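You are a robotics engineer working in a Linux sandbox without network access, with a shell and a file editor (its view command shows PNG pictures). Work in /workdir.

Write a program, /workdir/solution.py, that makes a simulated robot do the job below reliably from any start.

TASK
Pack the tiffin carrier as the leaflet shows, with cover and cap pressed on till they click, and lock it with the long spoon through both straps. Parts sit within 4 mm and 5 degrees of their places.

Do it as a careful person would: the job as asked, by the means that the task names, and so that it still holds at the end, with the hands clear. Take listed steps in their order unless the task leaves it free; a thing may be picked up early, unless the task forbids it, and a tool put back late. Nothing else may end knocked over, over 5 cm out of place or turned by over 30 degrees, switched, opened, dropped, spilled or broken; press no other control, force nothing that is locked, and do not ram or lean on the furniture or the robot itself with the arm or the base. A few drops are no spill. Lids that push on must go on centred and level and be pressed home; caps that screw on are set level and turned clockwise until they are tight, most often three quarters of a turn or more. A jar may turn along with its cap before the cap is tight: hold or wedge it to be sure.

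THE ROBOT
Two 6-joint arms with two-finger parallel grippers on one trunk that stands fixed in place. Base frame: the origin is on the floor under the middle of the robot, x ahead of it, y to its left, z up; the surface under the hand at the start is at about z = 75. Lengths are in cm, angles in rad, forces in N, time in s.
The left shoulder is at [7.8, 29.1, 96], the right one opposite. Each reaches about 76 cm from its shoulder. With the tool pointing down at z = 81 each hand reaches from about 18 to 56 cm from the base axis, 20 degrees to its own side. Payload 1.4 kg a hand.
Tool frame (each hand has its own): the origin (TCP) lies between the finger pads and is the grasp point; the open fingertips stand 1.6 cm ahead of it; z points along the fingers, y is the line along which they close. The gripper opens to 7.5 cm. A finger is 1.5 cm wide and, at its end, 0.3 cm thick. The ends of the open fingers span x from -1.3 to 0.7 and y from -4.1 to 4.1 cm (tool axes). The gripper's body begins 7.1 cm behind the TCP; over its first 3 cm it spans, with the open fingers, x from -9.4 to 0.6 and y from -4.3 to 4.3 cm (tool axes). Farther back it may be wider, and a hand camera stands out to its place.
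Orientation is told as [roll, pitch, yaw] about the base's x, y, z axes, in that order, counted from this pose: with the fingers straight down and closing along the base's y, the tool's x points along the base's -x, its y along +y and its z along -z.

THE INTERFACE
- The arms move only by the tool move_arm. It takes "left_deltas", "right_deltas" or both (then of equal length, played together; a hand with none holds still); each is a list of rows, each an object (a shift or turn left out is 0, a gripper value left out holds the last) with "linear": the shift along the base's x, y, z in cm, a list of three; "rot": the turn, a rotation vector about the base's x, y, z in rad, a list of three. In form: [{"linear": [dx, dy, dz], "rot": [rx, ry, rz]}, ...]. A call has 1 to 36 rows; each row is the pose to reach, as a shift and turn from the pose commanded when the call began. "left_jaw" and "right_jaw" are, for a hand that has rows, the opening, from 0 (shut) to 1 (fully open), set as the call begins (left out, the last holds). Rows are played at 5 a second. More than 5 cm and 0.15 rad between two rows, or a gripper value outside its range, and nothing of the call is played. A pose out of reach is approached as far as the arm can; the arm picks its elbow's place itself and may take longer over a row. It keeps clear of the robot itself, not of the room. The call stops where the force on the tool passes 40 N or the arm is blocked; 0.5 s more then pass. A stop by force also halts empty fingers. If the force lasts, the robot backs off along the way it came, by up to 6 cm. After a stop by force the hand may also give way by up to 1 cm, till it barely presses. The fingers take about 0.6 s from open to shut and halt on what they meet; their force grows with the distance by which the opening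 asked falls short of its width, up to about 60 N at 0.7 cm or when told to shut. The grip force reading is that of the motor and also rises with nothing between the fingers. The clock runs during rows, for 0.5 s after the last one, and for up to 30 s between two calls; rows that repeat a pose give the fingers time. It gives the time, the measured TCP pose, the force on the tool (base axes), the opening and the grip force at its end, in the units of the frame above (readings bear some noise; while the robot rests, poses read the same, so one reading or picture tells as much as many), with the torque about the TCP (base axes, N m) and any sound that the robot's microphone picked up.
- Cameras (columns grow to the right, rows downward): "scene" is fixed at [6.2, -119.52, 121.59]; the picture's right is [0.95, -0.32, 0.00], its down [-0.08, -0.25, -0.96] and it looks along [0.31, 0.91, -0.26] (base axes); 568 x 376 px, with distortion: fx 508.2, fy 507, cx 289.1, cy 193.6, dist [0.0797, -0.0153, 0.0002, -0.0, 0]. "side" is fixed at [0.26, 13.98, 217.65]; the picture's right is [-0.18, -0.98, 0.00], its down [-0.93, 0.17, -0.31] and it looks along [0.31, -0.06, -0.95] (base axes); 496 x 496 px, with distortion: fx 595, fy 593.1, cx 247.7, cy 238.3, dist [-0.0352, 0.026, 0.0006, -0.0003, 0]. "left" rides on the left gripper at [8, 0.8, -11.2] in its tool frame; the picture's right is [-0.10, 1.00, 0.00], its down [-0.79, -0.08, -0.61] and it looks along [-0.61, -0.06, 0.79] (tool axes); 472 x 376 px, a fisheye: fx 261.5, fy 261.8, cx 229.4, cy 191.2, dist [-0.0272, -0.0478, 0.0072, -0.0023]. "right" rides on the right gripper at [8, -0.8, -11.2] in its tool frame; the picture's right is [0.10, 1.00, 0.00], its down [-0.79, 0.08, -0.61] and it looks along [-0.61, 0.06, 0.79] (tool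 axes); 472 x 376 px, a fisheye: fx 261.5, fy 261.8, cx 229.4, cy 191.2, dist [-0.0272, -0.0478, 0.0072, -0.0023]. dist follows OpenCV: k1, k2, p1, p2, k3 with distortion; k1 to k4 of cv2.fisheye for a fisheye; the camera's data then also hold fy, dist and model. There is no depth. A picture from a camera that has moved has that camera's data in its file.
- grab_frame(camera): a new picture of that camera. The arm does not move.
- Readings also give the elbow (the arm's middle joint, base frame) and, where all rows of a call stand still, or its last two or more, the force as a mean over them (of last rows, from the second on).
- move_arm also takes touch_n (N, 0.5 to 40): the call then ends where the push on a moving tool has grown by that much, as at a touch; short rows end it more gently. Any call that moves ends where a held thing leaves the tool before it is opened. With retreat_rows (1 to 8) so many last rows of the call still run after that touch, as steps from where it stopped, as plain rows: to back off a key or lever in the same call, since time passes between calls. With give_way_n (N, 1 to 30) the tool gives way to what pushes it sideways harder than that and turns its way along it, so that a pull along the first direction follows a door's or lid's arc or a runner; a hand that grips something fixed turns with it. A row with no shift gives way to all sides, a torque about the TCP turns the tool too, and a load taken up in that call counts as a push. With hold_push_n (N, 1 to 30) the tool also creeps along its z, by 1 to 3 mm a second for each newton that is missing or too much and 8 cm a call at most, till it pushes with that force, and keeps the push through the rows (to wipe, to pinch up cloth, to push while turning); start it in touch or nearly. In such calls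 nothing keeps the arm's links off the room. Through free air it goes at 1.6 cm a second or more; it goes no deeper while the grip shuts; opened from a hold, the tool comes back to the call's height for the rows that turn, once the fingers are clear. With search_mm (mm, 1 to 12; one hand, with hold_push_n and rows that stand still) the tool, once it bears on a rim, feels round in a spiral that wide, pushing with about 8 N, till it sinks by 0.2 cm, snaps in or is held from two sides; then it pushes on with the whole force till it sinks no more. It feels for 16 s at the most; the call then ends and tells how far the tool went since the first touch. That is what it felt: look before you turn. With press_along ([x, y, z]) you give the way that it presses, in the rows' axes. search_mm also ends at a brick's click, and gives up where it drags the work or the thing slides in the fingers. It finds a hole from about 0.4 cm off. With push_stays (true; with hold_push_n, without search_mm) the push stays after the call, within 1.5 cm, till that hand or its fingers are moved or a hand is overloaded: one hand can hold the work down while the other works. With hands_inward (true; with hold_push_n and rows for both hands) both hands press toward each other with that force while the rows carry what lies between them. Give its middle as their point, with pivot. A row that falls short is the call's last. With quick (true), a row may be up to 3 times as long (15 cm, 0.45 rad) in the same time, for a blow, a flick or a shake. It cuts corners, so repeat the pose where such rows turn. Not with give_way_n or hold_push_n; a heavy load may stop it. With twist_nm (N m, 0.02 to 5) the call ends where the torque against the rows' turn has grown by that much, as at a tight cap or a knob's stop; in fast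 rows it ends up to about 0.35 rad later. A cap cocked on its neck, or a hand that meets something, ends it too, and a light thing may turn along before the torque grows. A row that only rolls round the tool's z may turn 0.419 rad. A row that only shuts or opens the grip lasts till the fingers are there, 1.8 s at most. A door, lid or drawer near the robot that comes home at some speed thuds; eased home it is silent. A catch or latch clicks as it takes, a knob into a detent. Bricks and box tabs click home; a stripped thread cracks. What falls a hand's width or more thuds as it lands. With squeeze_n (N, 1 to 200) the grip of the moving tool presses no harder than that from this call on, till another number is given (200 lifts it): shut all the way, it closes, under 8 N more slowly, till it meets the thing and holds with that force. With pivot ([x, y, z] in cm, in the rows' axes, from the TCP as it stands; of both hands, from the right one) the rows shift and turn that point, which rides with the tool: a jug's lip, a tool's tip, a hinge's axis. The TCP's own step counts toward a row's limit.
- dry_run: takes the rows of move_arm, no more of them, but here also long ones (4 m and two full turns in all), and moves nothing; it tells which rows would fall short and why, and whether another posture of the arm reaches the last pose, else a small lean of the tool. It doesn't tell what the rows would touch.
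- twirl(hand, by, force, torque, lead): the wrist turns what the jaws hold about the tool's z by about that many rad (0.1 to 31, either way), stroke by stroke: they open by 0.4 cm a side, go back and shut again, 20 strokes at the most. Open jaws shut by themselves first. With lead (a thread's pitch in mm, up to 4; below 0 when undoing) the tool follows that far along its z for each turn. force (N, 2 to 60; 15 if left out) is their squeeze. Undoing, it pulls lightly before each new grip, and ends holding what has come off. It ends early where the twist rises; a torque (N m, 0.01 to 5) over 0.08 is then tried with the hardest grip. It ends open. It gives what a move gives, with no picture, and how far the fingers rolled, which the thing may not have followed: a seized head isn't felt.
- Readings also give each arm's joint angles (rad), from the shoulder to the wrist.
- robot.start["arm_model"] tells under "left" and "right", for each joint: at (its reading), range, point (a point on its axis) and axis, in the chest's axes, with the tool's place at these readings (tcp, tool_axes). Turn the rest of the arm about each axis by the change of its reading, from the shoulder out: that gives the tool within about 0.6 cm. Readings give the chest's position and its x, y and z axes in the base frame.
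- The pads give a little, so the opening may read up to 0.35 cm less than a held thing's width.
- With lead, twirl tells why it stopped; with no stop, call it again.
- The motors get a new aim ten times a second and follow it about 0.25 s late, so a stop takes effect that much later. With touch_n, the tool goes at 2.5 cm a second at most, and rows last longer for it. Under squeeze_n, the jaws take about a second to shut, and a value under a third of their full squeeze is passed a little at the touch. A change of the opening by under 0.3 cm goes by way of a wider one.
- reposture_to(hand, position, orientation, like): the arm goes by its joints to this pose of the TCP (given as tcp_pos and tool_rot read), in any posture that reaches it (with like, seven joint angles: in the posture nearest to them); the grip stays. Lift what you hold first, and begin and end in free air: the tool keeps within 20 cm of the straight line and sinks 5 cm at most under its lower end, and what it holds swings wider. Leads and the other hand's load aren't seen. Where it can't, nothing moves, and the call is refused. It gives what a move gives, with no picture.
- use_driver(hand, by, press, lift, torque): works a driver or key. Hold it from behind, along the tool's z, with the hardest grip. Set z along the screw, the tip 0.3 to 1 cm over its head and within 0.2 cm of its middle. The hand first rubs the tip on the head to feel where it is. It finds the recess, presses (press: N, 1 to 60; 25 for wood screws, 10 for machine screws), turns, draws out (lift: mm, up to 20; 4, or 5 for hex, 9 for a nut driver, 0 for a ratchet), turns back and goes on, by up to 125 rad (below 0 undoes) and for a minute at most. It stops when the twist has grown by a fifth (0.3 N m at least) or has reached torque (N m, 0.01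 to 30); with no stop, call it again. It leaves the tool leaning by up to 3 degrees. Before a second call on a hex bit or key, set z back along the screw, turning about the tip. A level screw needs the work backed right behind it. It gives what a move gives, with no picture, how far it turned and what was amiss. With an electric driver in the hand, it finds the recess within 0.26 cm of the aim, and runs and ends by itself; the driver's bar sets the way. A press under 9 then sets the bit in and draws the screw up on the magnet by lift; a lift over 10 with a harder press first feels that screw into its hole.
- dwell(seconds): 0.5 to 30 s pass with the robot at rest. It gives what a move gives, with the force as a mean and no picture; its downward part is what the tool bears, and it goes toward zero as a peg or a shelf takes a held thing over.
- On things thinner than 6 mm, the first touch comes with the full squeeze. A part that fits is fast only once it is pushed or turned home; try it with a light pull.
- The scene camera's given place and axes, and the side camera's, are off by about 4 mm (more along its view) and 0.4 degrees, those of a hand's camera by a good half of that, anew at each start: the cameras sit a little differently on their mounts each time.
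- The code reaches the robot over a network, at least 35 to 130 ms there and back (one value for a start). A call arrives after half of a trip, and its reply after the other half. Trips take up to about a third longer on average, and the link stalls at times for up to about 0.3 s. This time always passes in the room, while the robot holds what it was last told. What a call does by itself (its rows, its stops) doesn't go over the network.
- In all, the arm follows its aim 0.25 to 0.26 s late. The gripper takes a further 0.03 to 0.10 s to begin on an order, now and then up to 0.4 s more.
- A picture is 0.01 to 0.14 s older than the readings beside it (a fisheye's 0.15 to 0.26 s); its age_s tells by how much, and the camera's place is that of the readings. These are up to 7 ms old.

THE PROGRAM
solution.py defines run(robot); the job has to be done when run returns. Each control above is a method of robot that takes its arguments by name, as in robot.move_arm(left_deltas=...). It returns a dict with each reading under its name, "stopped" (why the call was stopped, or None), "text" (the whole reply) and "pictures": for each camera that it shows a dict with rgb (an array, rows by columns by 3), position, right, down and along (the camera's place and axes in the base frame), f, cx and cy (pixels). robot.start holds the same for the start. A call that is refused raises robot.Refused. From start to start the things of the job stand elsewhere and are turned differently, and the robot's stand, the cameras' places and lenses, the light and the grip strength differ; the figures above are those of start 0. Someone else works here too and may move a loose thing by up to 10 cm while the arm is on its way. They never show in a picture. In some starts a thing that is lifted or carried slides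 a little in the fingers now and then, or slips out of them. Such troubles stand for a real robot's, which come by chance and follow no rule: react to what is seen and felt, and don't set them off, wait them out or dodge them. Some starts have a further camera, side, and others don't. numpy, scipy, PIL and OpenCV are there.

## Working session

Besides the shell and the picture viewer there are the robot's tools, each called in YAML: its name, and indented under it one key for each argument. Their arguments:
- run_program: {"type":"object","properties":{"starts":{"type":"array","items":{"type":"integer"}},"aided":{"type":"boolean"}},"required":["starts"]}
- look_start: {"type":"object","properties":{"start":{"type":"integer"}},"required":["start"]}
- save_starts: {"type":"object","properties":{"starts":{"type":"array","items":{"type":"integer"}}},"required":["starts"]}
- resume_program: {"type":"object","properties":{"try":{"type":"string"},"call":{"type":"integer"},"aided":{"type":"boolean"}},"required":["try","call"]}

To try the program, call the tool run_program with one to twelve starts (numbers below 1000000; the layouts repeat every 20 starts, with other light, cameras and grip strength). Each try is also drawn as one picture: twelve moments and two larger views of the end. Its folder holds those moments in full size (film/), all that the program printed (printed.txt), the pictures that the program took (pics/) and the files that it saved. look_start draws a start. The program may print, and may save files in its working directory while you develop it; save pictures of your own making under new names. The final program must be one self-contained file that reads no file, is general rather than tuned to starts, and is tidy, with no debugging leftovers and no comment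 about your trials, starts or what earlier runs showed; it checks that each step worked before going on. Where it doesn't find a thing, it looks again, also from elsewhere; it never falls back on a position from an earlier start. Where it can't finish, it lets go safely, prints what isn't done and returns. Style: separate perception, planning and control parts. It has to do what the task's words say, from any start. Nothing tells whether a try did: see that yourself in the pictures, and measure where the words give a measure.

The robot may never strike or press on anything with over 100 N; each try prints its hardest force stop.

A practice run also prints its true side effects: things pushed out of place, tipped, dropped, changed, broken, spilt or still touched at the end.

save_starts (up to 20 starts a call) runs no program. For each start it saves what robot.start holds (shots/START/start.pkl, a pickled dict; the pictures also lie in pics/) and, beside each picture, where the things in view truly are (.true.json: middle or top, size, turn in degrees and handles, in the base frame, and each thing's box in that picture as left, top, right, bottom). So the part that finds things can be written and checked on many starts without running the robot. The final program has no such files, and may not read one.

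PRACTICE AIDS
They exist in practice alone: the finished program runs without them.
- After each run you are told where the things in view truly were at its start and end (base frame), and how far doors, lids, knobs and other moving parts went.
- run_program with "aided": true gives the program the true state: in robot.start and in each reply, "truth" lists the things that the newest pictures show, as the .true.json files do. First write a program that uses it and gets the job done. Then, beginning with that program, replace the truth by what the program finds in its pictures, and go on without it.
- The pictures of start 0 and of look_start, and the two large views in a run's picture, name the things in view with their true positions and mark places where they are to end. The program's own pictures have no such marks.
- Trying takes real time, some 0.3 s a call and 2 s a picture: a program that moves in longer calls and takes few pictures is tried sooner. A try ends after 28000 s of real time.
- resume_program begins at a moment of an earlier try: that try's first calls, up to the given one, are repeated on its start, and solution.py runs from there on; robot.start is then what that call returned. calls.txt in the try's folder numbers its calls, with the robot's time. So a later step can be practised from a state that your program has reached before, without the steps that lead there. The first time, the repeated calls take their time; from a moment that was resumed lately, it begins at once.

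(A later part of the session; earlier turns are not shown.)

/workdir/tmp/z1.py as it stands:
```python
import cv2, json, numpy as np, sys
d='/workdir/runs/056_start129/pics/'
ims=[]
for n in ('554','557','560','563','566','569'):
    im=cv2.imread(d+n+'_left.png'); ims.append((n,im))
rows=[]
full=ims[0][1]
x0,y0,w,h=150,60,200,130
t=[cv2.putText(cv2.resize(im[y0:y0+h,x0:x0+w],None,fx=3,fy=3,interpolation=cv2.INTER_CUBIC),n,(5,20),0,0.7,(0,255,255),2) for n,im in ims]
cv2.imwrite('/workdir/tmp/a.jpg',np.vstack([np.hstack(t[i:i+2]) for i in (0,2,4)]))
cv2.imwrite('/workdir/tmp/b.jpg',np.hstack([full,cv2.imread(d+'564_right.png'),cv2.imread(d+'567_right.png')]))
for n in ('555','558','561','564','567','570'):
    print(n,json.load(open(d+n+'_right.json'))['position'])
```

View /workdir/tmp/b.jpg

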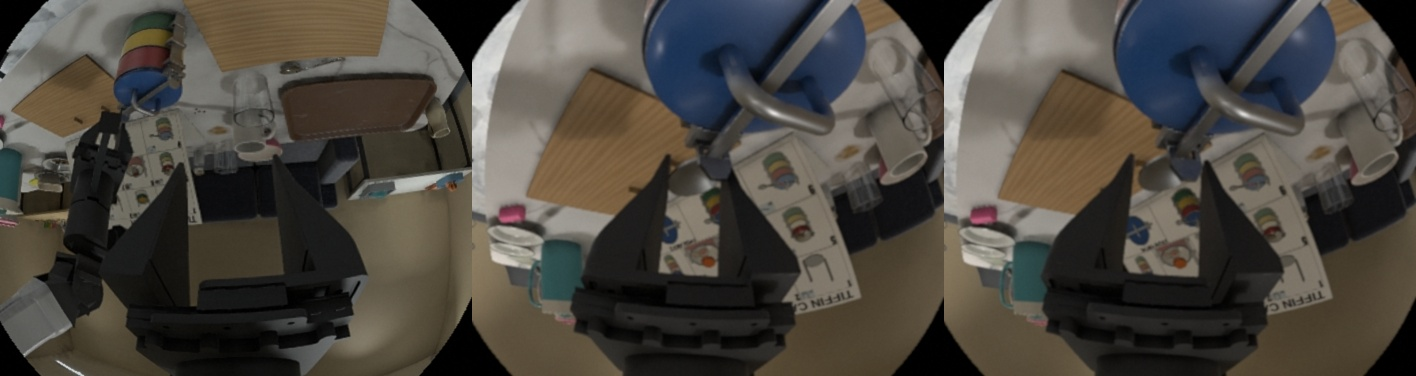

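```bash
cd /workdir; sed -i 's/x0,y0,w,h=150,60,200,130/x0,y0,w,h=90,45,120,80/; s/fx=3,fy=3/fx=5,fy=5/' tmp/z1.py; python3 tmp/z1.py >/dev/null; grep -n -i "spoon" src/c_models.py src/b_shapes.py src/f_world.py src/m_watch.py src/h_grips.py | cut -c1-220; cat src/m_watch.py
```

```text
src/c_models.py:42:SPOON_REST, SPOON_TIP, BOWL, BOWL_RADII = 2.18, -8.95, np.array([6.8, 0, -0.2]), np.array([2.19, 1.51, 0.35])
src/c_models.py:43:STEM_WIDTH, SPOON_LYING = 0.75, pose(Z * 0.27, turn(Y * -0.017))
src/c_models.py:146:def spoon_shape():
src/c_models.py:150:            tip, shoulder, neck = np.array([(SPOON_TIP, s * 0.16, z), (-8.1, s * STEM_WIDTH / 2, z), (4.4, s * STEM_WIDTH / 2, z)])
src/c_models.py:181:          'spoon': spoon_shape(), 'board1': board_shape(), 'board2': board_shape()}
src/c_models.py:183:         'spoon': BOWL_RADII[1], **{tin: TIN_RADIUS for tin in TINS}}
src/c_models.py:186:ORDER = ('dal', 'cover', 'rice', 'bread', 'pot', 'cap', 'lid', 'spoon')
src/c_models.py:187:SEATS = {'cover': ('dal', (0, 0, 2.3)), 'pot': ('bread', (0, 0, 0.4)), 'cap': ('pot', (0, 0, 1.9)), 'spoon': ('frame', (1.42, 0, sum(SLOT) / 2)),
src/f_world.py:167:        inside = self.over_boards(apply(place, X[None] * ([[-8], [7]] if name == 'spoon' else 0)))
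src/f_world.py:171:        if name == 'spoon' and place[2, 3] > TABLE + SPOON_REST - 0.45:
src/f_world.py:172:            return upright((*place[:2, 3], TABLE + SPOON_REST), yaw_of(place))
src/f_world.py:175:        return level @ SPOON_LYING if name == 'spoon' else level
src/f_world.py:183:            if name != 'spoon' and lowest < TABLE + BOARD + 1:
src/f_world.py:193:            doubt = 0.11 if name == 'spoon' and rest[2, 3] < TABLE + BOARD + 0.5 else 0.03
src/f_world.py:202:    def sink_spoon(self):
src/f_world.py:203:        """The spoon, let go of in the slots, has sunk onto their floors."""
src/f_world.py:204:        local = self.local['spoon']
src/f_world.py:205:        self.put('spoon', upright((*local[:2, 3], SLOT[0] + 0.13), yaw_of(local)), spread_of(0.18, 0.06, 0.012, 0.02), 'frame')
src/f_world.py:209:        return max([name] + [self.topmost(child) for child in self.children(name) if child != 'spoon'], key=lambda part: self.pose(part)[2, 3])
src/m_watch.py:9:SEARCH_ORDER = BOARDS + ('lid', 'cap', 'dal', 'rice', 'bread', 'cover', 'pot', 'frame', 'spoon')
src/m_watch.py:46:                self.planner.rests = self.world.pose('spoon') @ pose(-0.3 * X)
src/h_grips.py:8:          'spoon': 2 * BOWL_RADII[1], **{tin: 0.3 for tin in TINS}}
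src/h_grips.py:9:MASSES = {'frame': 0.35, 'dal': 0.21, 'cover': 0.02, 'rice': 0.19, 'bread': 0.1, 'pot': 0.03, 'cap': 0.01, 'lid': 0.08, 'spoon': 0.03}
src/h_grips.py:12:SPOON_RESTS = corners((-5.7, 4.6), np.linspace(-1.6, 1.6, 5), (-0.2, -0.8))
src/h_grips.py:48:    """The same for the stem of a spoon that lies anyhow; best low, and where it spans its rests."""
src/h_grips.py:79:    if name == 'spoon' and apply(grip, Z)[0] < BOWL[0] - BOWL_RADII[0]:
src/h_grips.py:101:    if name == 'spoon':
src/h_grips.py:102:        return np.vstack([spaced((-8, 0, 0.1), (5, 0, 0.1), 0.8), corners((SPOON_TIP,), (-0.3, 0.3), (0.1,)), ring(1, 0, 10) * BOWL_RADII + BOWL])
src/h_grips.py:118:    outline = points[ConvexHull(points[:, :2]).vertices][::2 if name != 'spoon' else 1]
src/h_grips.py:120:    zs = (-0.5, 0.3) if name == 'spoon' else (0, points[:, 2].max())
src/h_grips.py:126:    return spaced((-8, 0, 0), (7.5, 0, 0), 1.5) if name == 'spoon' else np.zeros((1, 3))
src/h_grips.py:142:    """A cost, by hand and seat, for feeding the spoon in from another side than the hand's own, where the other hand can't watch."""
src/h_grips.py:143:    return 3 * (name == 'spoon') * np.square(1 - np.multiply.outer((1, -1), seats[..., 1, 0]))
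src/h_grips.py:148:    if name == 'spoon':
src/h_grips.py:149:        return [(x - SPOON_TIP - SEATS[name][1][0], SPOON_TIP * X[None]) for x in (STRAP_FACES[1], -STRAP_FACES[0])]
src/h_grips.py:158:    if name == 'spoon':


# ======================================================================================
# Control 3: keeping track of the things.
# ======================================================================================

SURVEY = [(24, 46, 103, 0.2, 0.12), (36, 38, 102, 0.0, 0.5), (26, 20, 103, 0.1, 0.1), (35, 10, 102, -0.15, 0.5), (27, 6, 102, -0.6, 0.15)]
HIDDEN = -1.0
SEARCH_ORDER = BOARDS + ('lid', 'cap', 'dal', 'rice', 'bread', 'cover', 'pot', 'frame', 'spoon')


def survey_pose(hand, x, y, z, yaw, lean):
    side = 1 if hand == 'left' else -1
    return pose((x, side * y, z), tool_axes(side * yaw, lean))


class Watch:
    def __init__(self, rig):
        self.rig, self.world, self.planner, self.finder = rig, rig.world, rig.planner, Finder(rig.world)
        self.lost, self.surveys = set(), 0

    def park(self, hand):
        target = survey_pose(hand, *SURVEY[0])
        if np.linalg.norm((self.world.pose(hand) - target)[:3, 3]) > 5:
            self.rig.travel(hand, target)

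    def survey(self):
        """Views of the whole work place from high above it, each time from a little elsewhere."""
        views, shift = [], (0, 3, -3)[self.surveys % 3]
        self.surveys += 1
        self.rig.sweep('right', survey_pose('right', *SURVEY[0]))
        for hand, stops in (('left', SURVEY[::-1]), ('right', SURVEY)):
            for x, y, z, yaw, lean in stops:
                self.rig.sweep(hand, survey_pose(hand, x + shift, y, z, yaw, lean + 0.03 * shift))
                views.append(self.rig.look(hand))
        return views

    def discover(self):
        views = []
        for _ in range(3):
            views += self.survey()
            for name in SEARCH_ORDER:
                if name not in self.world.local and not self.finder.find(name, views) and name in BOARDS:
                    break
            if len(self.world.local) == len(SEARCH_ORDER):
                self.planner.rests = self.world.pose('spoon') @ pose(-0.3 * X)
                return
            self.rig.sweep('right', survey_pose('right', *SURVEY[0]))
        raise Trouble('not found: ' + ', '.join(name for name in SEARCH_ORDER if name not in self.world.local))

    def track(self, view, name):
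        """Fits a thing, after the top tier if it is the frame, where it is expected or near there if that is plainly better.
        Returns the agreement of each part."""
        tiers = [part for part in EARED if self.world.parent[part] == name and part not in self.lost]
        parts, best = tiers[-1:] + [name], None
        for size in (0, 0.25, 0.8):
            trial = self.world.copy()
            trial.shake(name, size)
            fits = [take_in(trial, view, part, GOOD) for part in parts]
            count = sum(fit.count for fit in fits if fit)
            value = sum(agreement(fit) * fit.count for fit in fits if fit) / max(count, 1)
            if best is None or (value > max(best[0], 0.68) and count > 0.7 * best[1]):
                best = value + 0.06 + 4 / max(count, 1), count, trial, fits
            if best[0] > (0.88 if tiers else 0.94) or self.world.parent[name] not in (None, view.hand):
                break
        self.world.adopt(best[2])
        if name in TINS and agreement(best[3][-1]) > GOOD and self.world.parent[name] in HANDS:
            turn_to_ears(self.world, view, name, np.linspace(-0.2, 0.2, 9), 0.05)
        return {part: agreement(fit) if fit else HIDDEN for part, fit in zip(parts, best[3])}

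    def observe(self, view, names):
        """Follows the named things closely and the others as far as they agree; returns the agreements of the named ones."""
        world, agreements = self.world, {}
        for name in names:
            if name not in agreements:
                agreements = {**self.track(view, name), **agreements}
        for name in [name for name in world.local if name not in agreements and name not in self.lost]:
            fit = take_in(world, view, name, 0.7)
            if fit and fit.share() < 0.4 and fit.count > 60 and world.parent[name] is None and name not in BOARDS + ('frame',):
                if not self.finder.find(name, [view], world.pose(name)[:3, 3], 0.3):
                    self.lost.add(name)
        return [agreements[name] for name in names]

    def glance(self, hands, *names):
        """Looks with these hands; returns the best agreement of each named thing."""
        return dict(zip(names, np.max([self.observe(self.rig.look(hand), names) for hand in hands], 0)))

    def views_of(self, point, distance, count, taken=()):
        """Views of a point from different sides, one after the other, by the nearer free hand first."""
        free = [hand for hand in HANDS if not self.world.children(hand)]
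        for hand in sorted(free, key=lambda h: np.linalg.norm(self.world.kinematics[h].base - point)):
            if other_hand(hand) in free:
                self.park(other_hand(hand))
            for tool in self.planner.viewpoints(hand, point, distance, count, taken):
                route = self.rig.plan(hand, tool)
                if route is not None:
                    self.rig.drive(hand, route)
                    yield self.rig.look(hand)

    def locate(self, name):
        """Looks for a thing that is not where it was: around there, then wherever it seems to be, and all over. Tells whether it was found."""
        world, views = self.world, []
        place = point = world.pose(name)[:3, 3]
        for attempt in range(6):
            high, seen, evidence, found = name == 'frame' or self.finder.in_carrier(name, point), len(views), 0.0, None
            for view in self.views_of(np.append(point[:2], TABLE + 6 * high), 34 if name == 'frame' else 26, 2, views):
                views.append(view)
                self.observe(view, [])
                if len(views) > 1:
                    evidence, found = self.finder.search(name, views, point, True, max(seen, len(views) - 3))
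                    if evidence > SURE:
                        world.adopt(found)
                        return True
                    if evidence > LIKELY and np.linalg.norm((found.pose(name)[:3, 3] - point)[:2]) > 5:
                        break
            if attempt == 2 and not world.held():
                for hand in HANDS:
                    self.park(hand)
                views += self.survey()
                evidence = 0.0
            evidence, found = max((evidence, found), self.finder.search(name, views, None, True, seen), key=lambda result: result[0])
            point = found.pose(name)[:3, 3] if evidence > LIKELY else place + 10 * turn(Z * 2.1 * attempt)[0]
        if evidence > LIKELY:
            world.adopt(found)
        return evidence > LIKELY

    def catch_up(self):
        """Finds the lost things again, the frame first; the loose ones can wait while a hand is full."""
        for name in sorted(self.lost, key=lambda name: name != 'frame'):
            if name == 'frame' or not self.world.held():
                if not self.locate(name):
                    raise Trouble('the %s was not found' % name)
                self.lost.discard(name)
                if name != 'frame' and self.world.pose(name)[2, 3] > TABLE + 0.1 and self.finder.in_carrier(name, self.world.pose(name)[:3, 3]):
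                    self.world.attach(name, SEATS[name][0])
```

View /workdir/tmp/a.jpg

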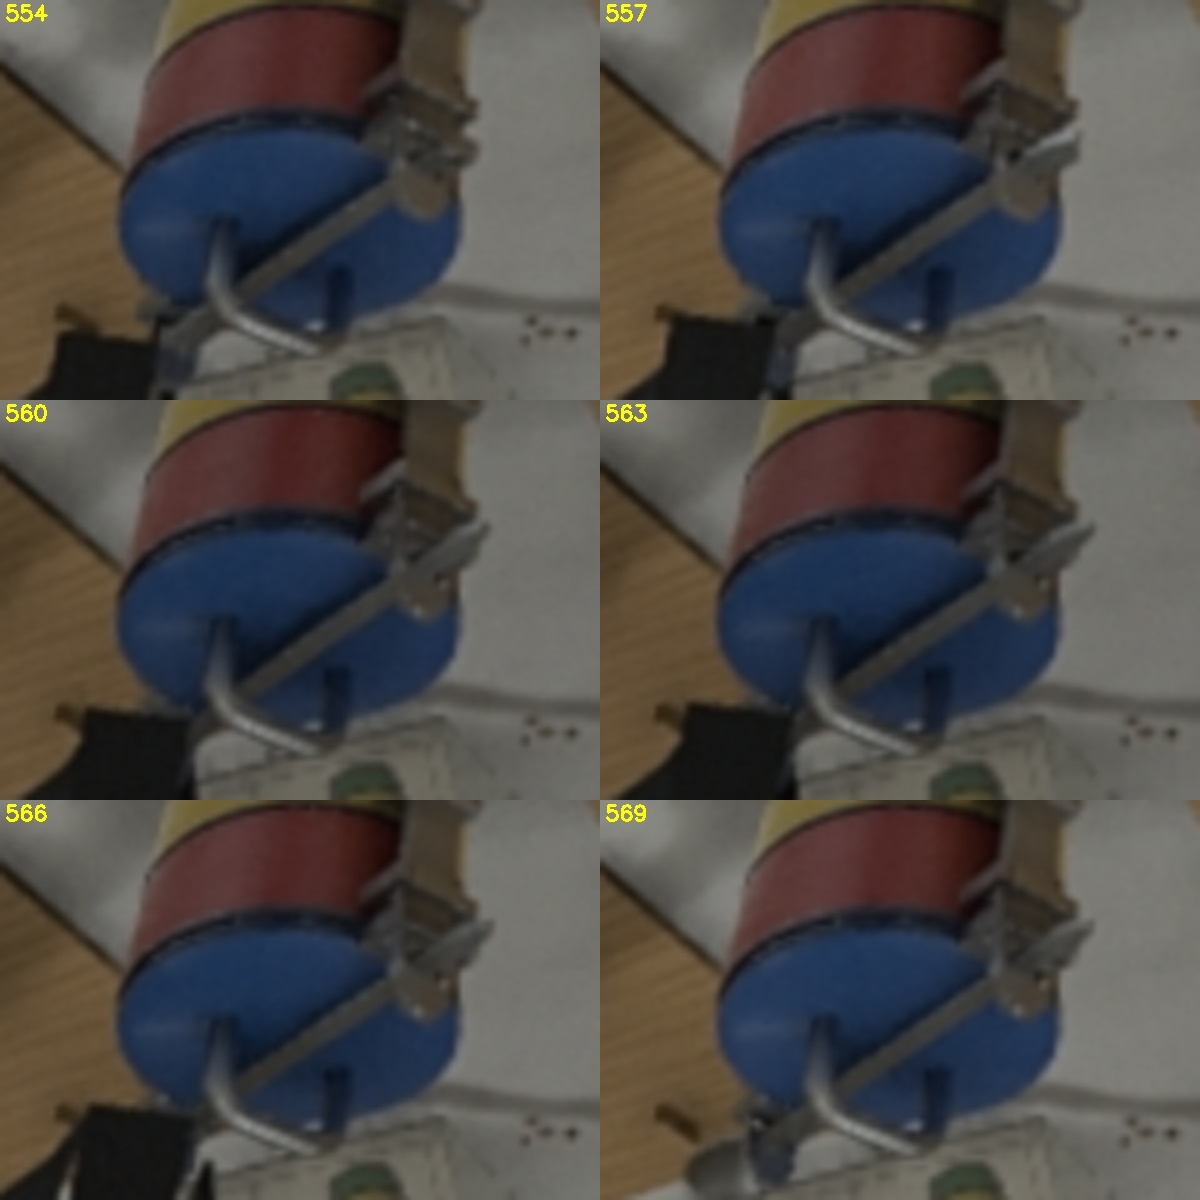

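```bash
cd /workdir; cat src/d_fit.py; sed -n 140,165p src/c_models.py; sed -n 1,160p src/f_world.py
```

```text
# ======================================================================================
# Perception 2: pictures, and fitting a shape's edges to a picture.
# ======================================================================================

def colour_levels(rgb):
    """How much each pixel is of each named colour; axis -1 follows ANY, DARK, ORANGE and so on."""
    log = np.log(np.maximum(rgb, 0) + 12.0)
    r, g, b = log[..., 0], log[..., 1], log[..., 2]
    return np.stack([0 * r, -(r + g) / 2, r - 0.6 * g - 0.4 * b, g - r, b - r, r - g, 1.6 * g - 0.6 * r - b, r - b], -1)


class Picture:
    """A picture of a hand's fisheye camera."""

    def __init__(self, camera, data):
        self.camera = camera
        self.raw = np.asarray(data['rgb'], np.float32)
        self.rgb = cv2.GaussianBlur(self.raw, (0, 0), 0.55)
        self.smooth = cv2.GaussianBlur(self.raw, (0, 0), 1.0)
        self.focal = np.array([data['f'], data.get('fy', data['f'])], float)
        self.centre = np.array([data['cx'], data['cy']], float)
        self.dist = np.append(np.asarray(data.get('dist', []), float), np.zeros(4))
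        u, _, v = np.linalg.svd(np.array([data['right'], data['down'], data['along']], float).T)
        self.given = pose(data['position'], u @ v)
        grain = np.linalg.norm(self.rgb[:, 2:] - self.rgb[:, :-2], axis=-1)[self.rgb[:, 1:-1].min(-1) > 40]
        self.noise = max(0.4, 0.3 * float(np.percentile(grain, 35))) if grain.size else 1.0
        self.white = self._white()

    def _white(self):
        """The log colour of the pale things in view; the gripper's grey body, at the bottom, tells the colour cast."""
        body = np.log(self.raw[-76:-4, 190:270].mean((0, 1)) + 12)
        cast = 0.85 * (body - body.mean())
        logs = np.log(self.rgb[:230:3, ::3].reshape(-1, 3) + 12)
        pale = (np.ptp(logs - cast, axis=1) < 0.28) & (logs.mean(1) > np.log(102)) & (logs.max(1) < np.log(262))
        return np.median(logs[pale], 0) if pale.sum() > 200 else cast + np.float32(np.log(165))

    def project(self, points):
        k, r = self.dist, np.hypot(points[..., 0], points[..., 1]) + 1e-9
        angle = np.minimum(np.arctan2(r, points[..., 2]), 1.25)
        t = angle * angle
        scale = angle * (1 + t * (k[0] + t * (k[1] + t * (k[2] + t * k[3])))) / r
        return points[..., :2] * scale[..., None] * self.focal + self.centre

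    def holds(self, pixels, margin=4):
        height, width = self.rgb.shape[:2]
        inside = (pixels > margin).all(-1) & (pixels[..., 0] < width - 1 - margin) & (pixels[..., 1] < height - 1 - margin)
        return inside & (np.linalg.norm((pixels - self.centre) / self.focal, axis=-1) < 0.915 - margin / self.focal[0])

    def sample(self, pixels, image=None):
        image = self.rgb if image is None else image
        flat = np.ascontiguousarray(pixels.reshape(pixels.shape[0], -1, 2), np.float32)
        values = cv2.remap(image, flat, None, cv2.INTER_CUBIC, borderMode=cv2.BORDER_REPLICATE)
        return values.reshape(pixels.shape[:-1] + image.shape[2:])

    def resemblance(self, patch, rgb):
        """How like a patch some of its colours are; a red or blue at the top of the scale may be stronger than it shows."""
        r, g, b = np.moveaxis(np.log(np.maximum(rgb, 0) + 12) - self.white, -1, 0)
        cut = (rgb > 248) & (rgb[..., 1:2] < 248)
        r = np.where(cut[..., 0], np.maximum(r, g + patch.mean[0]), r)
        b = np.where(cut[..., 2], np.maximum(b, g - patch.mean[1]), b)
        return patch.likeness(np.stack([r - g, g - b, np.max([r, g, b], 0)], -1))

    def likeness(self, shape, relative, hidden=None):
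        """How well the colours agree with the shape's, in its least agreeing patch that is in sight."""
        eye, likeness = inverse(relative)[:3, 3], 1.0
        for patch in shape.patches:
            at = apply(relative, patch.points)
            pixels = self.project(at)
            seen = patch.facing(eye) & self.holds(pixels) & ~shape.hides(patch.points, eye)
            if hidden is not None:
                seen &= ~hidden(at)
            if seen.sum() >= 6:
                likeness = min(likeness, float(self.resemblance(patch, self.sample(pixels[seen][None])).mean()))
        return likeness


class Scan:
    """The edges that a picture shows across each edge point of a shape, within some pixels (coarser ones close by)."""
    STEP, KEPT, CLUTTER, FINEST = 0.5, 5, 0.12, 17.0

    def __init__(self, picture, edges, relative, reach):
        at = apply(relative, edges.points)
        pixels = picture.project(at)
        slope = np.stack([(picture.project(at + 0.01 * axis) - pixels) / 0.01 for axis in relative[:3, :3].T], -1)
        tangent = np.einsum('nij,nj->ni', slope, edges.along)
        scale = np.linalg.norm(slope, axis=(1, 2)) / np.sqrt(2)
        usable = picture.holds(pixels) & (np.linalg.norm(tangent, axis=1) > 0.22 * scale)
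        self.edges, self.pixels, slope = edges[usable], pixels[usable], slope[usable]
        self.count = len(self.edges)
        if self.count < 6:
            self.count = 0
            return
        tangent = unit(tangent[usable])
        normal = tangent[:, ::-1] * (1, -1)
        pull = np.einsum('nij,ni->nj', slope, normal)
        side = np.where((pull * self.edges.outward).sum(1) < 0, -1.0, 1.0)[:, None]
        coarse = np.maximum(scale[usable] / self.FINEST, 1)[:, None]
        self.normal, pull = normal * side * coarse, pull * side / coarse
        self.jacobian = np.hstack([pull, np.cross(self.edges.points, pull)])
        self.weight = self.edges.weight * min(1.0, float(np.median(scale[usable])) / 9.0)
        self._find(picture, tangent, reach)

    def _find(self, picture, tangent, reach):
        offsets = np.arange(-reach - 2.5, reach + 2.6, self.STEP)
        lines = self.pixels[:, None] + offsets[None, :, None] * self.normal[:, None]
        profile = sum(picture.sample(lines + t * tangent[:, None]) for t in (-1.3, 0, 1.3)) / 3
        size = np.linalg.norm(profile[:, 5:-3] - profile[:, 3:-5], axis=-1)
        levels = np.take_along_axis(colour_levels(profile), self.edges.colour[:, None, None], -1)[..., 0]
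        drop = levels[:, 1:-7] - levels[:, 7:-1]
        fitting = np.where(self.edges.colour[:, None] == ANY, 1.0, np.clip(drop / 0.12, 0, 1))
        left, middle, right = size[:, :-2], size[:, 1:-1], size[:, 2:]
        ratio = (middle / (2.2 * picture.noise)) ** 3
        contrast = middle / (profile[:, 5:-5].mean(-1) + 25)
        strength = ratio / (1 + ratio) * contrast / (contrast + 0.05) * fitting[:, 1:-1]
        strength = np.where((middle >= left) & (middle > right), strength, 0)
        place = offsets[5:-5] + self.STEP * 0.5 * (left - right) / np.minimum(left - 2 * middle + right, -1e-6)
        best = np.argsort(-strength, axis=1)[:, :max(self.KEPT, int(reach * 0.6))]
        self.strength = np.take_along_axis(strength, best, 1)
        self.place = np.where(self.strength > 0, np.take_along_axis(place, best, 1), 99.0)

    def match(self, shifts, width):
        """For shifts (..., points): the support that each found edge gives each point."""
        return self.strength * np.exp(-0.5 * ((shifts[..., None] - self.place) / width) ** 2)

    def score(self, support):
        return (np.log1p(support.sum(-1) / self.CLUTTER) * self.weight).sum(-1)

    def climb(self, twists, mean, stiffness, widths):
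        """Moves each trial twist uphill; returns the twists, their scores and their information."""
        for width in widths:
            support = self.match(twists @ self.jacobian.T, width)
            total = support.sum(-1)
            target = (support * self.place).sum(-1) / (total + 1e-12)
            trust = TRUST * self.weight * total / (total + self.CLUTTER) / width ** 2
            information = (self.jacobian.T * trust[:, None]) @ self.jacobian
            force = (trust * target) @ self.jacobian + stiffness @ mean
            twists = np.linalg.solve(information + stiffness, force[..., None])[..., 0]
        off = twists - mean
        scores = TRUST * self.score(self.match(twists @ self.jacobian.T, widths[-1])) - 0.5 * ((off @ stiffness) * off).sum(1)
        return twists, scores, information

    def promising(self, mean, spread, reach, rng, count):
        """The best of many twists drawn from the prior."""
        draws = rng.standard_normal((2500, 6)) * rng.uniform(0.4, 1.3, (2500, 1))
        twists = mean + draws @ np.linalg.cholesky(spread + 1e-12 * np.eye(6)).T
        grid = np.arange(-reach - 4, reach + 4.1, self.STEP)
        table = np.log1p(self.match(grid[:, None] + np.zeros(self.count), 1.0 + reach / 16).sum(-1) / self.CLUTTER) * self.weight
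        index = np.clip(np.rint((twists @ self.jacobian.T - grid[0]) / self.STEP), 0, len(grid) - 1).astype(int)
        scores = TRUST * table[index, np.arange(self.count)].sum(1) - 0.25 * (draws ** 2).sum(1)
        return np.vstack([mean, twists[np.argsort(-scores)[:count]]])


TRUST = 0.5


class Fit:
    """A shape's pose in a camera's axes, what the picture tells of it, and how well its edges agree."""

    def __init__(self, relative, information, scan, twist, score):
        self.relative, self.information, self.scan, self.score = relative, information, scan, score
        self.hits = np.minimum(scan.match(scan.jacobian @ twist, 0.75).max(-1) / 0.55, 1)
        self.count = scan.count

    def share(self, group=None):
        chosen = np.ones(self.count, bool) if group is None else self.scan.edges.group == group
        weight = self.scan.edges.weight[chosen]
        return float((self.hits[chosen] * weight).sum() / (weight.sum() + 2.0))


def fit_shape(picture, shape, expected, spread, hidden=None):
    """Finds the shape near its expected pose; spread is the covariance of a twist of that pose."""
    def scan_at(relative, reach):
        edges = shape.edges(inverse(relative)[:3, 3])
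        if hidden is not None:
            edges = edges[~hidden(apply(relative, edges.points))]
        return Scan(picture, edges, relative, reach)

    stiffness = np.linalg.inv(spread + 1e-10 * np.eye(6))
    scan = scan_at(expected, 3)
    if not scan.count:
        return None
    sway = np.sqrt(((scan.jacobian @ spread) * scan.jacobian).sum(1))
    reach = int(np.clip(2.8 * np.percentile(sway, 85) + 2, 3, 26))
    rng = np.random.default_rng(0)
    relative = expected
    for reach, count in ([(reach, 24), (6, 8)] if reach > 8 else [(reach, 12)]) + [(3, 0)]:
        scan = scan_at(relative, reach)
        if not scan.count:
            return None
        mean = twist_between(relative, expected)
        if count == 0:
            trials, widths = np.zeros((1, 6)), (0.8, 0.6, 0.5, 0.5, 0.5)
        elif relative is expected:
            trials, widths = scan.promising(mean, spread, reach, rng, count), (2.2, 1.8, 1.4, 1.1, 0.9, 0.7, 0.7)[reach < 6:]
        else:
            near = np.linalg.inv(stiffness + scan.jacobian.T @ scan.jacobian / (scan.count * 1.5))
            trials, widths = scan.promising(np.zeros(6), near, reach, rng, count), (1.4, 1.1, 0.9, 0.7, 0.7)
        twists, scores, information = scan.climb(trials, mean, stiffness, widths)
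        best = int(np.argmax(scores))
        relative = twisted(relative, twists[best])
    return Fit(relative, information[best], scan, twists[best], float(scores[best]))
    solids = [Wall(POT_RADIUS - 0.05, 0, POT_HEIGHT - 0.1), Disc(1.6, 2.0), Disc(POT_RADIUS - 0.05, 0.02)]
    patches = [Patch(dots(0.3, 1.1, POT_HEIGHT), SHADES['pickle']), Patch(dots(0.3, 1.4, 0), SHADES['mirrored floor'], -Z),
               wall_patch(POT_RADIUS, (0.7, 1.8), 'mirror')]
    return Shape(outlines, solids, patches, round_sketch(1.65, POT_HEIGHT))


def spoon_shape():
    def border(z, weight):
        parts = []
        for s in (1, -1):
            tip, shoulder, neck = np.array([(SPOON_TIP, s * 0.16, z), (-8.1, s * STEM_WIDTH / 2, z), (4.4, s * STEM_WIDTH / 2, z)])
            parts += [Edges(spaced(shoulder, neck, 0.45), X, s * Y, weight=weight),
                      Edges(spaced(tip, shoulder, 0.2), unit(shoulder - tip), s * Y, weight=weight, group=EARS),
                      Edges(tip[None] * (1, 0.3, 1), Y, -X, weight=weight, group=EARS)]
        return Edges.join(parts)
    upper, lower = border(0.125, 1.0), border(-0.125, 0.3)
    outlines = [lambda eye: upper, lambda eye: lower[(unit(eye - lower.points) * lower.outward).sum(1) > 0.55],
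                ellipsoid(BOWL + Z * 0.2, BOWL_RADII, 36, group=REST)]
    stem = Block(corners((-8.6, 4.8), (-0.3, 0.3), (-0.1, 0.1)))
    bowl = Block(np.vstack([ring(0.93, 0.57, 12), Z * 1.4, -Z * 0.9]) * BOWL_RADII + BOWL)
    patch = Patch(np.vstack([spaced((-8, 0, 0.15), (4, 0, 0.15), 1.0), ring(0.7, 0.35, 10) + BOWL]), SHADES['steel'])
    sides = np.vstack([spaced((-8.4, y, 0), (4.4, y, 0), 1.4) for y in (0.4, -0.4)])
    sketch = (np.vstack([sides, ring(1, 0, 14) * BOWL_RADII + BOWL]),
              np.vstack([np.tile(Y, (len(sides), 1)), unit(ring(1, 0, 14) / BOWL_RADII)]))
    return Shape(outlines, [stem, bowl], [patch], sketch)



# ======================================================================================
# Perception 3: one Kalman filter for the arms' hidden errors and the poses of all things.
# ======================================================================================

HANDS = ('left', 'right')


def spread_of(shift, rise, tilt, yaw):
    return np.diag(np.square([shift, shift, rise, tilt, tilt, yaw]))


class Posture:
    """What an arm reads at one moment, and the side from which each joint came."""

    def __init__(self, joints, side, opening, load=0.0):
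        self.joints, self.side, self.opening, self.load = np.array(joints), np.array(side), opening, load


class View:
    """A hand camera's picture with the postures of both arms."""

    def __init__(self, picture, postures):
        self.picture, self.hand, self.postures = picture, picture.camera, postures


class World:
    """Poses are kept in the axes of a parent: the room (None), a hand or another thing."""
    OFFSET, SAG, PLAY, DRIFT, MOUNT, BASE = (slice(6 * i, 6 * i + 6) for i in range(6))
    ERRORS = np.array([[0, 0, 0, 0, 0, 0], [0, 0.8, 1.0, 1.8, 4, 0], [-2.6, -1.0, -0.6, -0.4, -1.4, -0.4],
                       [0, 0, 0, 0, 0, 0], [0, 0, 0, -3, 0, 0], [0, 0, 0, 0, -15, 0]]).ravel() * 1e-3
    DOUBTS = np.array([[10, 10, 10, 35, 30, 42], [0, 0.7, 0.8, 2.5, 2.5, 2.5], [0.5, 0.5, 0.5, 0.6, 0.6, 0.6],
                       [0.8, 0.8, 1, 1.3, 1.3, 1.3], [170, 170, 200, 4, 4, 4], [1100, 800, 500, 5, 7, 0]]).ravel() * 1e-3
    FLOOR = spread_of(0.025, 0.04, 0.005, 0.004)

    def __init__(self, kinematics, mounts, postures):
        self.kinematics, self.mounts, self.postures = kinematics, mounts, dict(postures)
        self.errors = {hand: self.ERRORS.copy() for hand in HANDS}
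        self.index = {hand: slice(36 * i, 36 * i + 36) for i, hand in enumerate(HANDS)}
        self.index.update({name: slice(72 + 6 * i, 78 + 6 * i) for i, name in enumerate(SHAPES)})
        self.spread = np.diag(np.concatenate([self.DOUBTS, self.DOUBTS, np.zeros(6 * len(SHAPES))]) ** 2)
        self.local, self.parent = {}, {}
        for hand in HANDS:
            ahead = pose(kinematics[hand].base + (32, 0, -11), TOOL_DOWN)
            self.postures[hand] = Posture(kinematics[hand].solve(ahead), np.zeros(6), 0)
            self.tell(None, hand, ahead, (0.4, 0.4, 0.4, 1, 1, 1))
        self.postures = dict(postures)

    def copy(self):
        other = copy.copy(self)
        other.postures = dict(self.postures)
        other.errors = {hand: errors.copy() for hand, errors in self.errors.items()}
        other.spread, other.local, other.parent = self.spread.copy(), dict(self.local), dict(self.parent)
        return other

    def adopt(self, other):
        self.__dict__.update(other.__dict__)

    def assume(self, postures):
        """The arms are now in these postures; the unexplained part of their errors fades with the way gone."""
        for hand, posture in postures.items():
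            way = np.linalg.norm(posture.joints - self.postures[hand].joints)
            kept = np.exp(-way / 0.4 - (0.08 if way > 1e-4 else 0))
            drift = np.arange(len(self.spread))[self.index[hand]][self.DRIFT]
            self.errors[hand][self.DRIFT] *= kept
            self.spread[drift] *= kept
            self.spread[:, drift] *= kept
            self.spread[drift, drift] += (1 - kept ** 2) * self.DOUBTS[self.DRIFT] ** 2
            self.postures[hand] = posture

    def _causes(self, hand, posture):
        torques = self.kinematics[hand].weight_torques(posture.joints, posture.load)
        return np.hstack([np.eye(6), np.diag(torques), np.diag(posture.side), np.eye(6)])

    def joint_error(self, hand, posture=None):
        return self._causes(hand, posture or self.postures[hand]) @ self.errors[hand][:24]

    def true_joints(self, hand):
        return self.postures[hand].joints + self.joint_error(hand)

    def mount(self, hand):
        return twisted(self.mounts[hand], self.errors[hand][self.MOUNT])

    def stand(self, hand):
        """Carries poses from the axes of the arm's own model into the room."""
        foot = pose(self.kinematics[hand].base)
        return twisted(foot, self.errors[hand][self.BASE]) @ inverse(foot)

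    def pose(self, name):
        """The pose in the room of a thing or a hand."""
        if name is None:
            return np.eye(4)
        if name in HANDS:
            return self.stand(name) @ self.kinematics[name].tool(self.true_joints(name))
        return self.pose(self.parent[name]) @ self.local[name]

    def camera(self, hand):
        return self.pose(hand) @ self.mount(hand)

    def _slope(self, name):
        """How the twist of a pose follows from the filter's unknowns."""
        if name in self.local:
            slope = adjoint(inverse(self.local[name])) @ self._slope(self.parent[name])
            slope[:, self.index[name]] += np.eye(6)
            return slope
        slope = np.zeros((6, len(self.spread)))
        if name is not None:
            arm, joints, own = self.kinematics[name], self.true_joints(name), slope[:, self.index[name]]
            own[:, :24] = arm.jacobian(joints) @ self._causes(name, self.postures[name])
            own[:, self.BASE] = adjoint(inverse(arm.tool(joints)) @ pose(arm.base))
        return slope

    def _between(self, base, name):
        relative = inverse(self.pose(base)) @ self.pose(name)
        return relative, self._slope(name) - adjoint(inverse(relative)) @ self._slope(base)

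    def between(self, base, name):
        """A thing's pose in the axes of another, with its covariance."""
        relative, slope = self._between(base, name)
        return relative, slope @ self.spread @ slope.T

    def _from_camera(self, hand, name):
        relative, slope = self._between(hand, name)
        relative = inverse(self.mount(hand)) @ relative
        slope[:, self.index[hand]][:, self.MOUNT] -= adjoint(inverse(relative))
        return relative, slope

    def put(self, name, local, spread, parent=None):
        """Starts a thing afresh."""
        index = self.index[name]
        self.spread[index] = self.spread[:, index] = 0
        self.spread[index, index] = spread
        self.local[name], self.parent[name] = local, parent

    def revise(self, name, change):
        """Changes a thing's estimate by a pose in its own axes, for another that looks much the same."""
        lever, index = adjoint(inverse(change)), self.index[name]
        self.local[name] = self.local[name] @ change
        self.spread[index] = lever @ self.spread[index]
        self.spread[:, index] = self.spread[:, index] @ lever.T

    def over_boards(self, points):
        """How far inside the nearest board's edge each point is."""
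        inside = np.full(np.shape(points)[:-1], -np.inf)
        for board in BOARDS:
            if board in self.local:
                off = np.abs(apply(inverse(self.local[board]), points)[..., :2]) - BOARD_HALF
                inside = np.maximum(inside, -np.linalg.norm(np.maximum(off, 0), axis=-1) - np.minimum(off.max(-1), 0))
        return inside

    def board_corners(self):
        return np.array([apply(self.local[board], SHAPES[board].solids[0].points) for board in BOARDS])

    def beyond_boards(self, points):
        """How far each point is beyond the far edges of the boards."""
        ends = self.board_corners()
        order = np.argsort(ends[:, :, 1].mean(1))
        return points[..., 0] - np.interp(points[..., 1], ends[order, :, 1].mean(1), ends[order, :, 0].max(1))
```

```bash
cd /workdir; cat tmp/dev.py; cat tmp/y4.py; cat tmp/y5.py; sed -n 216,285p src/f_world.py; cat runs/056_start129/pics/583_left.json; sed -n 1,60p src/b_shapes.py
```

```text
import sys,glob,pickle,json,time,os
_src=''.join(open(f).read() for f in sorted(glob.glob('/workdir/src/*.py')))
open('/workdir/tmp/_all.py','w').write(_src)
exec(compile(_src,'/workdir/tmp/_all.py','exec'))
np.set_printoptions(precision=2,suppress=True,linewidth=170)
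NAMES={'carrier frame':'frame','dal tin':'dal','rice tin':'rice','bread tin':'bread','carrier lid':'lid','dal cover':'cover','pot cap':'cap','pickle pot':'pot','locking spoon':'spoon','first tiffin board':'board1','second tiffin board':'board2'}
def true_poses(things):
    out={}
    for t in things:
        n=NAMES.get(t['name'])
        if n is None: continue
        c=np.array(t['centre'],float)
        if n.startswith('board'): c[2]=75
        elif n=='spoon': c[2]=76.95
        else: c[2]-=t['size'][2]/2
        out[n]=(upright(c,np.radians(t['yaw'])),t.get('tilt',0))
    return out
def truth_of(start):
    th=[]
    for f in glob.glob(f'/workdir/shots/{start%20}/pics/*.true.json'): th+=json.load(open(f))['things']
    d=true_poses(th)
    if start%20==9: d['board1']=(upright([50.8,11,75],-np.pi/2),0)
    return d
def draw(pic,fits,k=3,crop=False,flip=True,size=None):
    im=cv2.resize(np.clip(pic.raw*1.15,0,255).astype(np.uint8),None,fx=k,fy=k,interpolation=cv2.INTER_CUBIC); A=[]
    for f in fits:
        if f is None: continue
        px=pic.project(apply(f.relative,f.scan.edges.points)); A.append(px)
        for p,h in zip(px,f.hits):
            cv2.circle(im,tuple(int(v) for v in np.rint(((p+.5)*k-.5)*8)),8 if k<5 else 10,(0,255,0) if h>0.5 else (255,0,0),-1,cv2.LINE_AA,3)
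    if crop and A:
        A=np.vstack(A); c=(A.min(0)+A.max(0))/2; h=(A.max(0)-A.min(0)).max()/2+8
        lo=np.maximum(((c-h)*k).astype(int),0); hi=((c+h)*k).astype(int); im=im[lo[1]:hi[1],lo[0]:hi[0]]
    if size: s=size/max(im.shape[:2]); im=cv2.resize(im,None,fx=s,fy=s,interpolation=cv2.INTER_AREA)
    return im[::-1,::-1].copy() if flip else im
def grid(ims,n,path='/workdir/tmp/a.jpg'):
    ims=list(ims)
    h=max(i.shape[0] for i in ims); w=max(i.shape[1] for i in ims)
    ims=[np.pad(i,((0,h-i.shape[0]),(0,w-i.shape[1]),(0,0))) for i in ims]
    while len(ims)%n: ims.append(np.zeros_like(ims[0]))
    cv2.imwrite(path,np.vstack([np.hstack(ims[i:i+n]) for i in range(0,len(ims),n)])[:,:,::-1],[cv2.IMWRITE_JPEG_QUALITY,92])
def label(im,t):
    im=np.ascontiguousarray(im); cv2.putText(im,t,(4,16),0,0.5,(0,0,0),3); cv2.putText(im,t,(4,16),0,0.5,(255,255,0),1); return im
def read_tool(r,h): return pose(r[h+'_tcp_pos'],Rotation.from_euler('xyz',r[h+'_tool_rot']).as_matrix()@TOOL_DOWN)
def survey_data(st,run='01[01]'):
    S,log=pickle.load(open(glob.glob(f'/workdir/runs/{run}_start{st}/log.pkl')[0],'rb'))
    K={h:Kinematics(S,h) for h in HANDS}
    mounts={h:inverse(read_tool(S,h))@Picture(h,S['pictures'][h]).given for h in HANDS}
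    views=[]
    for h,p,q,side,op,oq in log:
        if os.environ.get('CAST'):
            g=[(1.4,1,0.72),(0.72,1,1.35),(0.85,1.15,0.85),(1.15,0.85,1.2),(1.1,1.1,0.65)][(st+(h=='left')*2)%5]; p=dict(p); p['rgb']=np.clip(p['rgb']*np.array(g),0,255).astype(np.uint8)
        pic=Picture(h,p); o='left' if h=='right' else 'right'
        qq=K[h].solve(pic.given@inverse(mounts[h]))
        v=View(pic,{h:Posture(qq,side,op),o:Posture(oq,np.zeros(6),7.5)}); v.q=q; views.append(v)
    return World(K,mounts,views[0].postures),views
def load_pic(path):
    d=json.load(open(path[:-4]+'.json')); d['rgb']=cv2.imread(path)[:,:,::-1]; return Picture(path[:-4].split('_')[-1],d)
def run_views(run,count=10):
    """fresh world and survey views of a harness run"""
    import harness
    job,_=pickle.load(open(sorted(glob.glob(f'/workdir/runs/{run}/ck/*.pkl'))[0],'rb')); K,mounts=job.world.kinematics,job.world.mounts
    po={h:Posture(K[h].solve(survey_pose(h,*SURVEY[0])),np.zeros(6),7.5) for h in HANDS}; views=[]
    for f in [f for f in sorted(glob.glob(f'/workdir/runs/{run}/pics/*.png')) if '/000_' not in f][:count]:
        pic=load_pic(f); h=pic.camera; q=K[h].solve(pic.given@inverse(mounts[h]))
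        po=dict(po); po[h]=Posture(q,np.sign(q-po[h].joints),7.5); views.append(View(pic,po))
    return World(K,mounts,views[0].postures),views
def pic_path(run,call):
    grabs=[int(l.split()[0]) for l in open(f'/workdir/runs/{run}/calls.txt') if 'grab_frame' in l]
    fs=[f for f in sorted(glob.glob(f'/workdir/runs/{run}/pics/*.png')) if '/000_' not in f]
    return fs[len(fs)-len(grabs)+grabs.index(call)]
def later_views(run,ck,calls):
    """the job at a checkpoint and views of later grab calls"""
    import harness
    job,_=pickle.load(open(f'/workdir/runs/{run}/ck/%03d.pkl'%ck,'rb')); W=job.world; K,mounts=W.kinematics,W.mounts; views=[]
    for n in W.held(): W.lower(n,3.0)
    lines={int(l.split()[0]):l for l in open(f'/workdir/runs/{run}/calls.log') if l.split() and l.split()[0].isdigit() and l.split()[1]=='move'}
    last={h:W.postures[h].joints for h in HANDS}
    for c in calls:
        pic=load_pic(pic_path(run,c)); h=pic.camera; q=K[h].solve(pic.given@inverse(mounts[h]))
        po={k:Posture(K[k].solve(survey_pose(k,*SURVEY[0])),np.zeros(6),7.5) for k in HANDS}
        op=float(re.findall(r'\] ([\d.]+) ',lines[max(k for k in lines if k<c)])[-1])
        po[h]=Posture(q,np.sign(q-last[h]),op); last[h]=q; views.append(View(pic,po))
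    return job,views
def dbg_views(run,ck,calls):
    import harness
    job,_=pickle.load(open(f'/workdir/runs/{run}/ck/%03d.pkl'%ck,'rb')); views=[]
    for n in job.world.held(): job.world.lower(n,3.0)
    for c in calls:
        h,data,fits,poses,C,things,po=pickle.load(open(f'/workdir/runs/{run}/dbg/%03d.pkl'%c,'rb')); v=View(Picture(h,data),po); v.call=c; v.things=things; views.append(v)
    return job,views
from dev import *
run=sys.argv[1]; ims=[]
for c in map(int,sys.argv[2:]):
    h,data,fits,poses,C,things,po=pickle.load(open(f'/workdir/runs/{run}/dbg/{c:03d}.pkl','rb')); pic=Picture(h,data)
    tip=apply(inverse(C)@poses['spoon'],X*(SPOON_TIP+.5)); px=pic.project(tip); k=10; r=30
    im=cv2.resize(np.clip(pic.raw*1.1,0,255).astype(np.uint8),None,fx=k,fy=k,interpolation=cv2.INTER_CUBIC)
    for n in ('spoon','frame'):
        if n in fits:
            for p,hit in zip(pic.project(apply(inverse(C)@poses[n],fits[n][1])),fits[n][2]): cv2.circle(im,tuple(int(v) for v in np.rint((p+.5)*k-.5)),2,(0,255,0) if n=='spoon' else (255,0,255),-1)
    im=np.pad(im,((400,400),(400,400),(0,0))); x,y=((px*k)+400).astype(int); ims.append(label(im[y-r*k:y+r*k,x-r*k:x+r*k][::-1,::-1].copy(),str(c)+h))
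    tr={NAMES.get(t['name']):t for t in things or []}
    if 'spoon' in tr and 'frame' in tr: print(c,h,'true',tr['spoon']['centre'],tr['spoon']['yaw'],tr['spoon'].get('tilt'),tr['frame']['centre'],tr['frame']['yaw'],'est',poses['spoon'][:3,3],poses['frame'][:3,3],'%.1f %.1f'%(np.degrees(yaw_of(poses['spoon'])),np.degrees(yaw_of(poses['frame']))))
grid(ims,3)
from dev import *
G=[g for g,_ in gates_of('spoon')]
for d in sorted(glob.glob('/workdir/runs/0[3-5]*/dbg')):
    run=d.split('/')[3]; L=open(f'/workdir/runs/{run}/calls.log').read().split('\n'); rows=[]
    for i,l in enumerate(L):
        m2=re.match(r'\s+spoon \[([^\]]*)\] sd.*array\(\[([^\]]*)\]',l)
        if m2 and re.match(r'\d+ look',L[i-2]): rows.append((int(L[i-2].split()[0]),np.array(m2[1].split(),float),np.array(m2[2].split(','),float)))
    if not rows or int(run[:3])<34: continue
    dz=[];dx=[];ang=None;tl=[]
    for c,s,tip in rows:
        try: h,data,fits,poses,C,things,po=pickle.load(open(f'{d}/{c:03d}.pkl','rb'))
        except Exception: continue
        eye=apply(inverse(poses['frame']),C[:3,3])-Z*13.7; eye[0]*=np.sign(poses['frame'][:3,0]@poses['spoon'][:3,0])
        ang=np.degrees([np.arctan2(abs(eye[1]),-eye[0]),np.arcsin(unit(eye)[2])]),np.linalg.norm(eye)
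        tr={NAMES.get(t['name']):t for t in things or []}
        if 'spoon' in tr and 'frame' in tr and 1<s[0]<14.2:
            dz.append(poses['spoon'][2,3]-poses['frame'][2,3]-(tr['spoon']['centre'][2]+.23-75)); 
            dx.append(np.linalg.norm((poses['spoon']-poses['frame'])[:2,3])-np.linalg.norm(np.subtract(tr['spoon']['centre'],tr['frame']['centre'])[:2]))
            tl.append((tr['spoon'].get('tilt',0),np.degrees(tilt_of(poses['spoon']))))
    blocked=[sum(g-.35<=s[0]<g+.12 for c,s,t in rows) for g in G]
    if ang: print(run,'blocked',*blocked,'az/el',ang[0].round(),'d %.0f'%ang[1],('dz %.2f dx %.2f'%(np.mean(dz),np.mean(dx)),np.mean(tl,0).round(1)) if dz else '')

    def attach(self, name, parent):
        """From now on the thing rides with this parent."""
        relative, slope = self._between(parent, name)
        change = np.eye(len(self.spread))
        change[self.index[name]] = slope
        self.spread = change @ self.spread @ change.T
        self.local[name], self.parent[name] = relative, parent

    def shake(self, name, size):
        """The thing may have slid or rocked by about this many cm, in the fingers or on what it stands on."""
        if self.parent[name] in HANDS:
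            lever = adjoint(inverse(self.local[name]))
            spread = lever @ spread_of(size, size, size / 4, size / 4) @ lever.T
        else:
            spread = spread_of(size, size / 3, size / 12, size / 5)
        self.spread[self.index[name], self.index[name]] += spread

    def _correct(self, slope, pull, shrink):
        cross = self.spread @ slope.T
        step = cross @ pull
        self.spread -= cross @ shrink @ cross.T
        self.spread = (self.spread + self.spread.T) / 2
        for hand in HANDS:
            self.errors[hand] += step[self.index[hand]]
        for name in self.local:
            self.local[name] = twisted(self.local[name], step[self.index[name]])

    def tell(self, base, name, relative, doubts, axes=np.eye(3)):
        """Takes in that a thing has this pose in the axes of another, with a doubt for its shift along and its turn about each of some axes."""
        expected, slope = self._between(base, name)
        noise = adjoint(pose(0 * Z, axes)) * doubts
        shrink = np.linalg.inv(slope @ self.spread @ slope.T + noise @ noise.T)
        self._correct(slope, shrink @ twist_between(expected, relative), shrink)

    def hider(self, hand, but=None):
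        """Tells which points, in the camera's axes, lie behind a gripper or a thing."""
        camera = self.camera(hand)
        blockers = [(Shape([], hand_solids(self.postures[h].opening)[:7 if h == hand else None]), self.pose(h)) for h in HANDS]
        blockers += [(SHAPES[name], self.pose(name)) for name in self.local if name != but and name not in BOARDS]

        def hidden(points):
            behind = np.zeros(len(points), bool)
            for shape, place in blockers:
                seen_from = inverse(place) @ camera
                behind |= shape.hides(apply(seen_from, points), seen_from[:3, 3], margin=0.2)
            return behind
        return hidden

    def fit(self, view, name):
        """Fits a thing where the filter expects it; None if too little of it would be in sight."""
        expected, slope = self._from_camera(view.hand, name)
        margin = -250 if name in BOARDS else -70
        if expected[2, 3] < 0 or not view.picture.holds(view.picture.project(expected[:3, 3]), margin):
            return None
        spread = slope @ self.spread @ slope.T + self.FLOOR
        hidden = self.hider(view.hand, name)
        fit = fit_shape(view.picture, SHAPES[name], expected, spread, hidden)
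        if fit is None or fit.count < 20:
            return None
        off = twist_between(expected, fit.relative)
        fit.surprise = float(off @ np.linalg.solve(spread, off))
        fit.likeness = view.picture.likeness(SHAPES[name], fit.relative, hidden)
        return fit

    def accept(self, view, name, fit):
        expected, slope = self._from_camera(view.hand, name)
        spread = slope @ self.spread @ slope.T + self.FLOOR
        pull = np.linalg.solve(spread, twist_between(expected, fit.relative))
        self._correct(slope, pull, np.linalg.solve(np.eye(6) + fit.information @ spread, fit.information))
{"position": [33.76, 2.45, 101.43], "right": [0.7539, 0.6568, 0.0172], "down": [0.1193, -0.1625, 0.9794], "along": [0.6461, -0.7363, -0.2008], "f": 261.5, "cx": 229.4, "cy": 191.2, "fy": 261.8, "dist": [-0.0272, -0.0478, 0.0072, -0.0023], "model": "fisheye", "age_s": 0.21}

# ======================================================================================
# Perception 1: the shapes of the parts, as solids that hide and as edges that show.
# ======================================================================================

ANY, DARK, ORANGE, GREEN, BLUE, RED, YELLOW, WOOD = range(8)


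BODY, EARS, REST = range(3)


class Wall:
    """Thin upright tube."""

    def __init__(self, radius, low, high):
        self.radius, self.low, self.high = radius, low, high

    def hides(self, points, eye, margin):
        d = eye - points
        a = (d[:, :2] ** 2).sum(1) + 1e-12
        b = (points[:, :2] * d[:, :2]).sum(1)
        square = b * b - a * ((points[:, :2] ** 2).sum(1) - self.radius ** 2)
        root = np.sqrt(np.maximum(square, 0))
        hit = np.zeros(len(points), bool)
        for t in ((-b - root) / a, (-b + root) / a):
            z = points[:, 2] + t * d[:, 2]
            hit |= (square > 0) & (t > 0.004) & (t < 1) & (z > self.low) & (z < self.high + 2 * margin)
        return hit


class Disc:
    def __init__(self, radius, z):
        self.radius, self.z = radius, z

    def hides(self, points, eye, margin):
        d = eye - points
        t = (self.z - points[:, 2]) / (d[:, 2] + 1e-12)
        at = points[:, :2] + t[:, None] * d[:, :2]
        return (t > 0.004) & (t < 1) & ((at ** 2).sum(1) < self.radius ** 2)


class Block:
    """Convex solid."""

    def __init__(self, points):
        self.points = np.asarray(points, float)
        self.hull = ConvexHull(self.points)
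        self.planes = np.unique(np.round(self.hull.equations, 6), axis=0)

    def hides(self, points, eye, margin):
        start = points @ self.planes[:, :3].T + self.planes[:, 3] - margin
        slope = (eye - points) @ self.planes[:, :3].T + 1e-12
        t = -start / slope
        enter = np.maximum(np.where(slope < 0, t, 0).max(1), 0)
        leave = np.minimum(np.where(slope > 0, t, 1).min(1), 1)
        return enter < leave

    def edges(self):
        """Each sharp edge with the outward normals of its two faces."""
```

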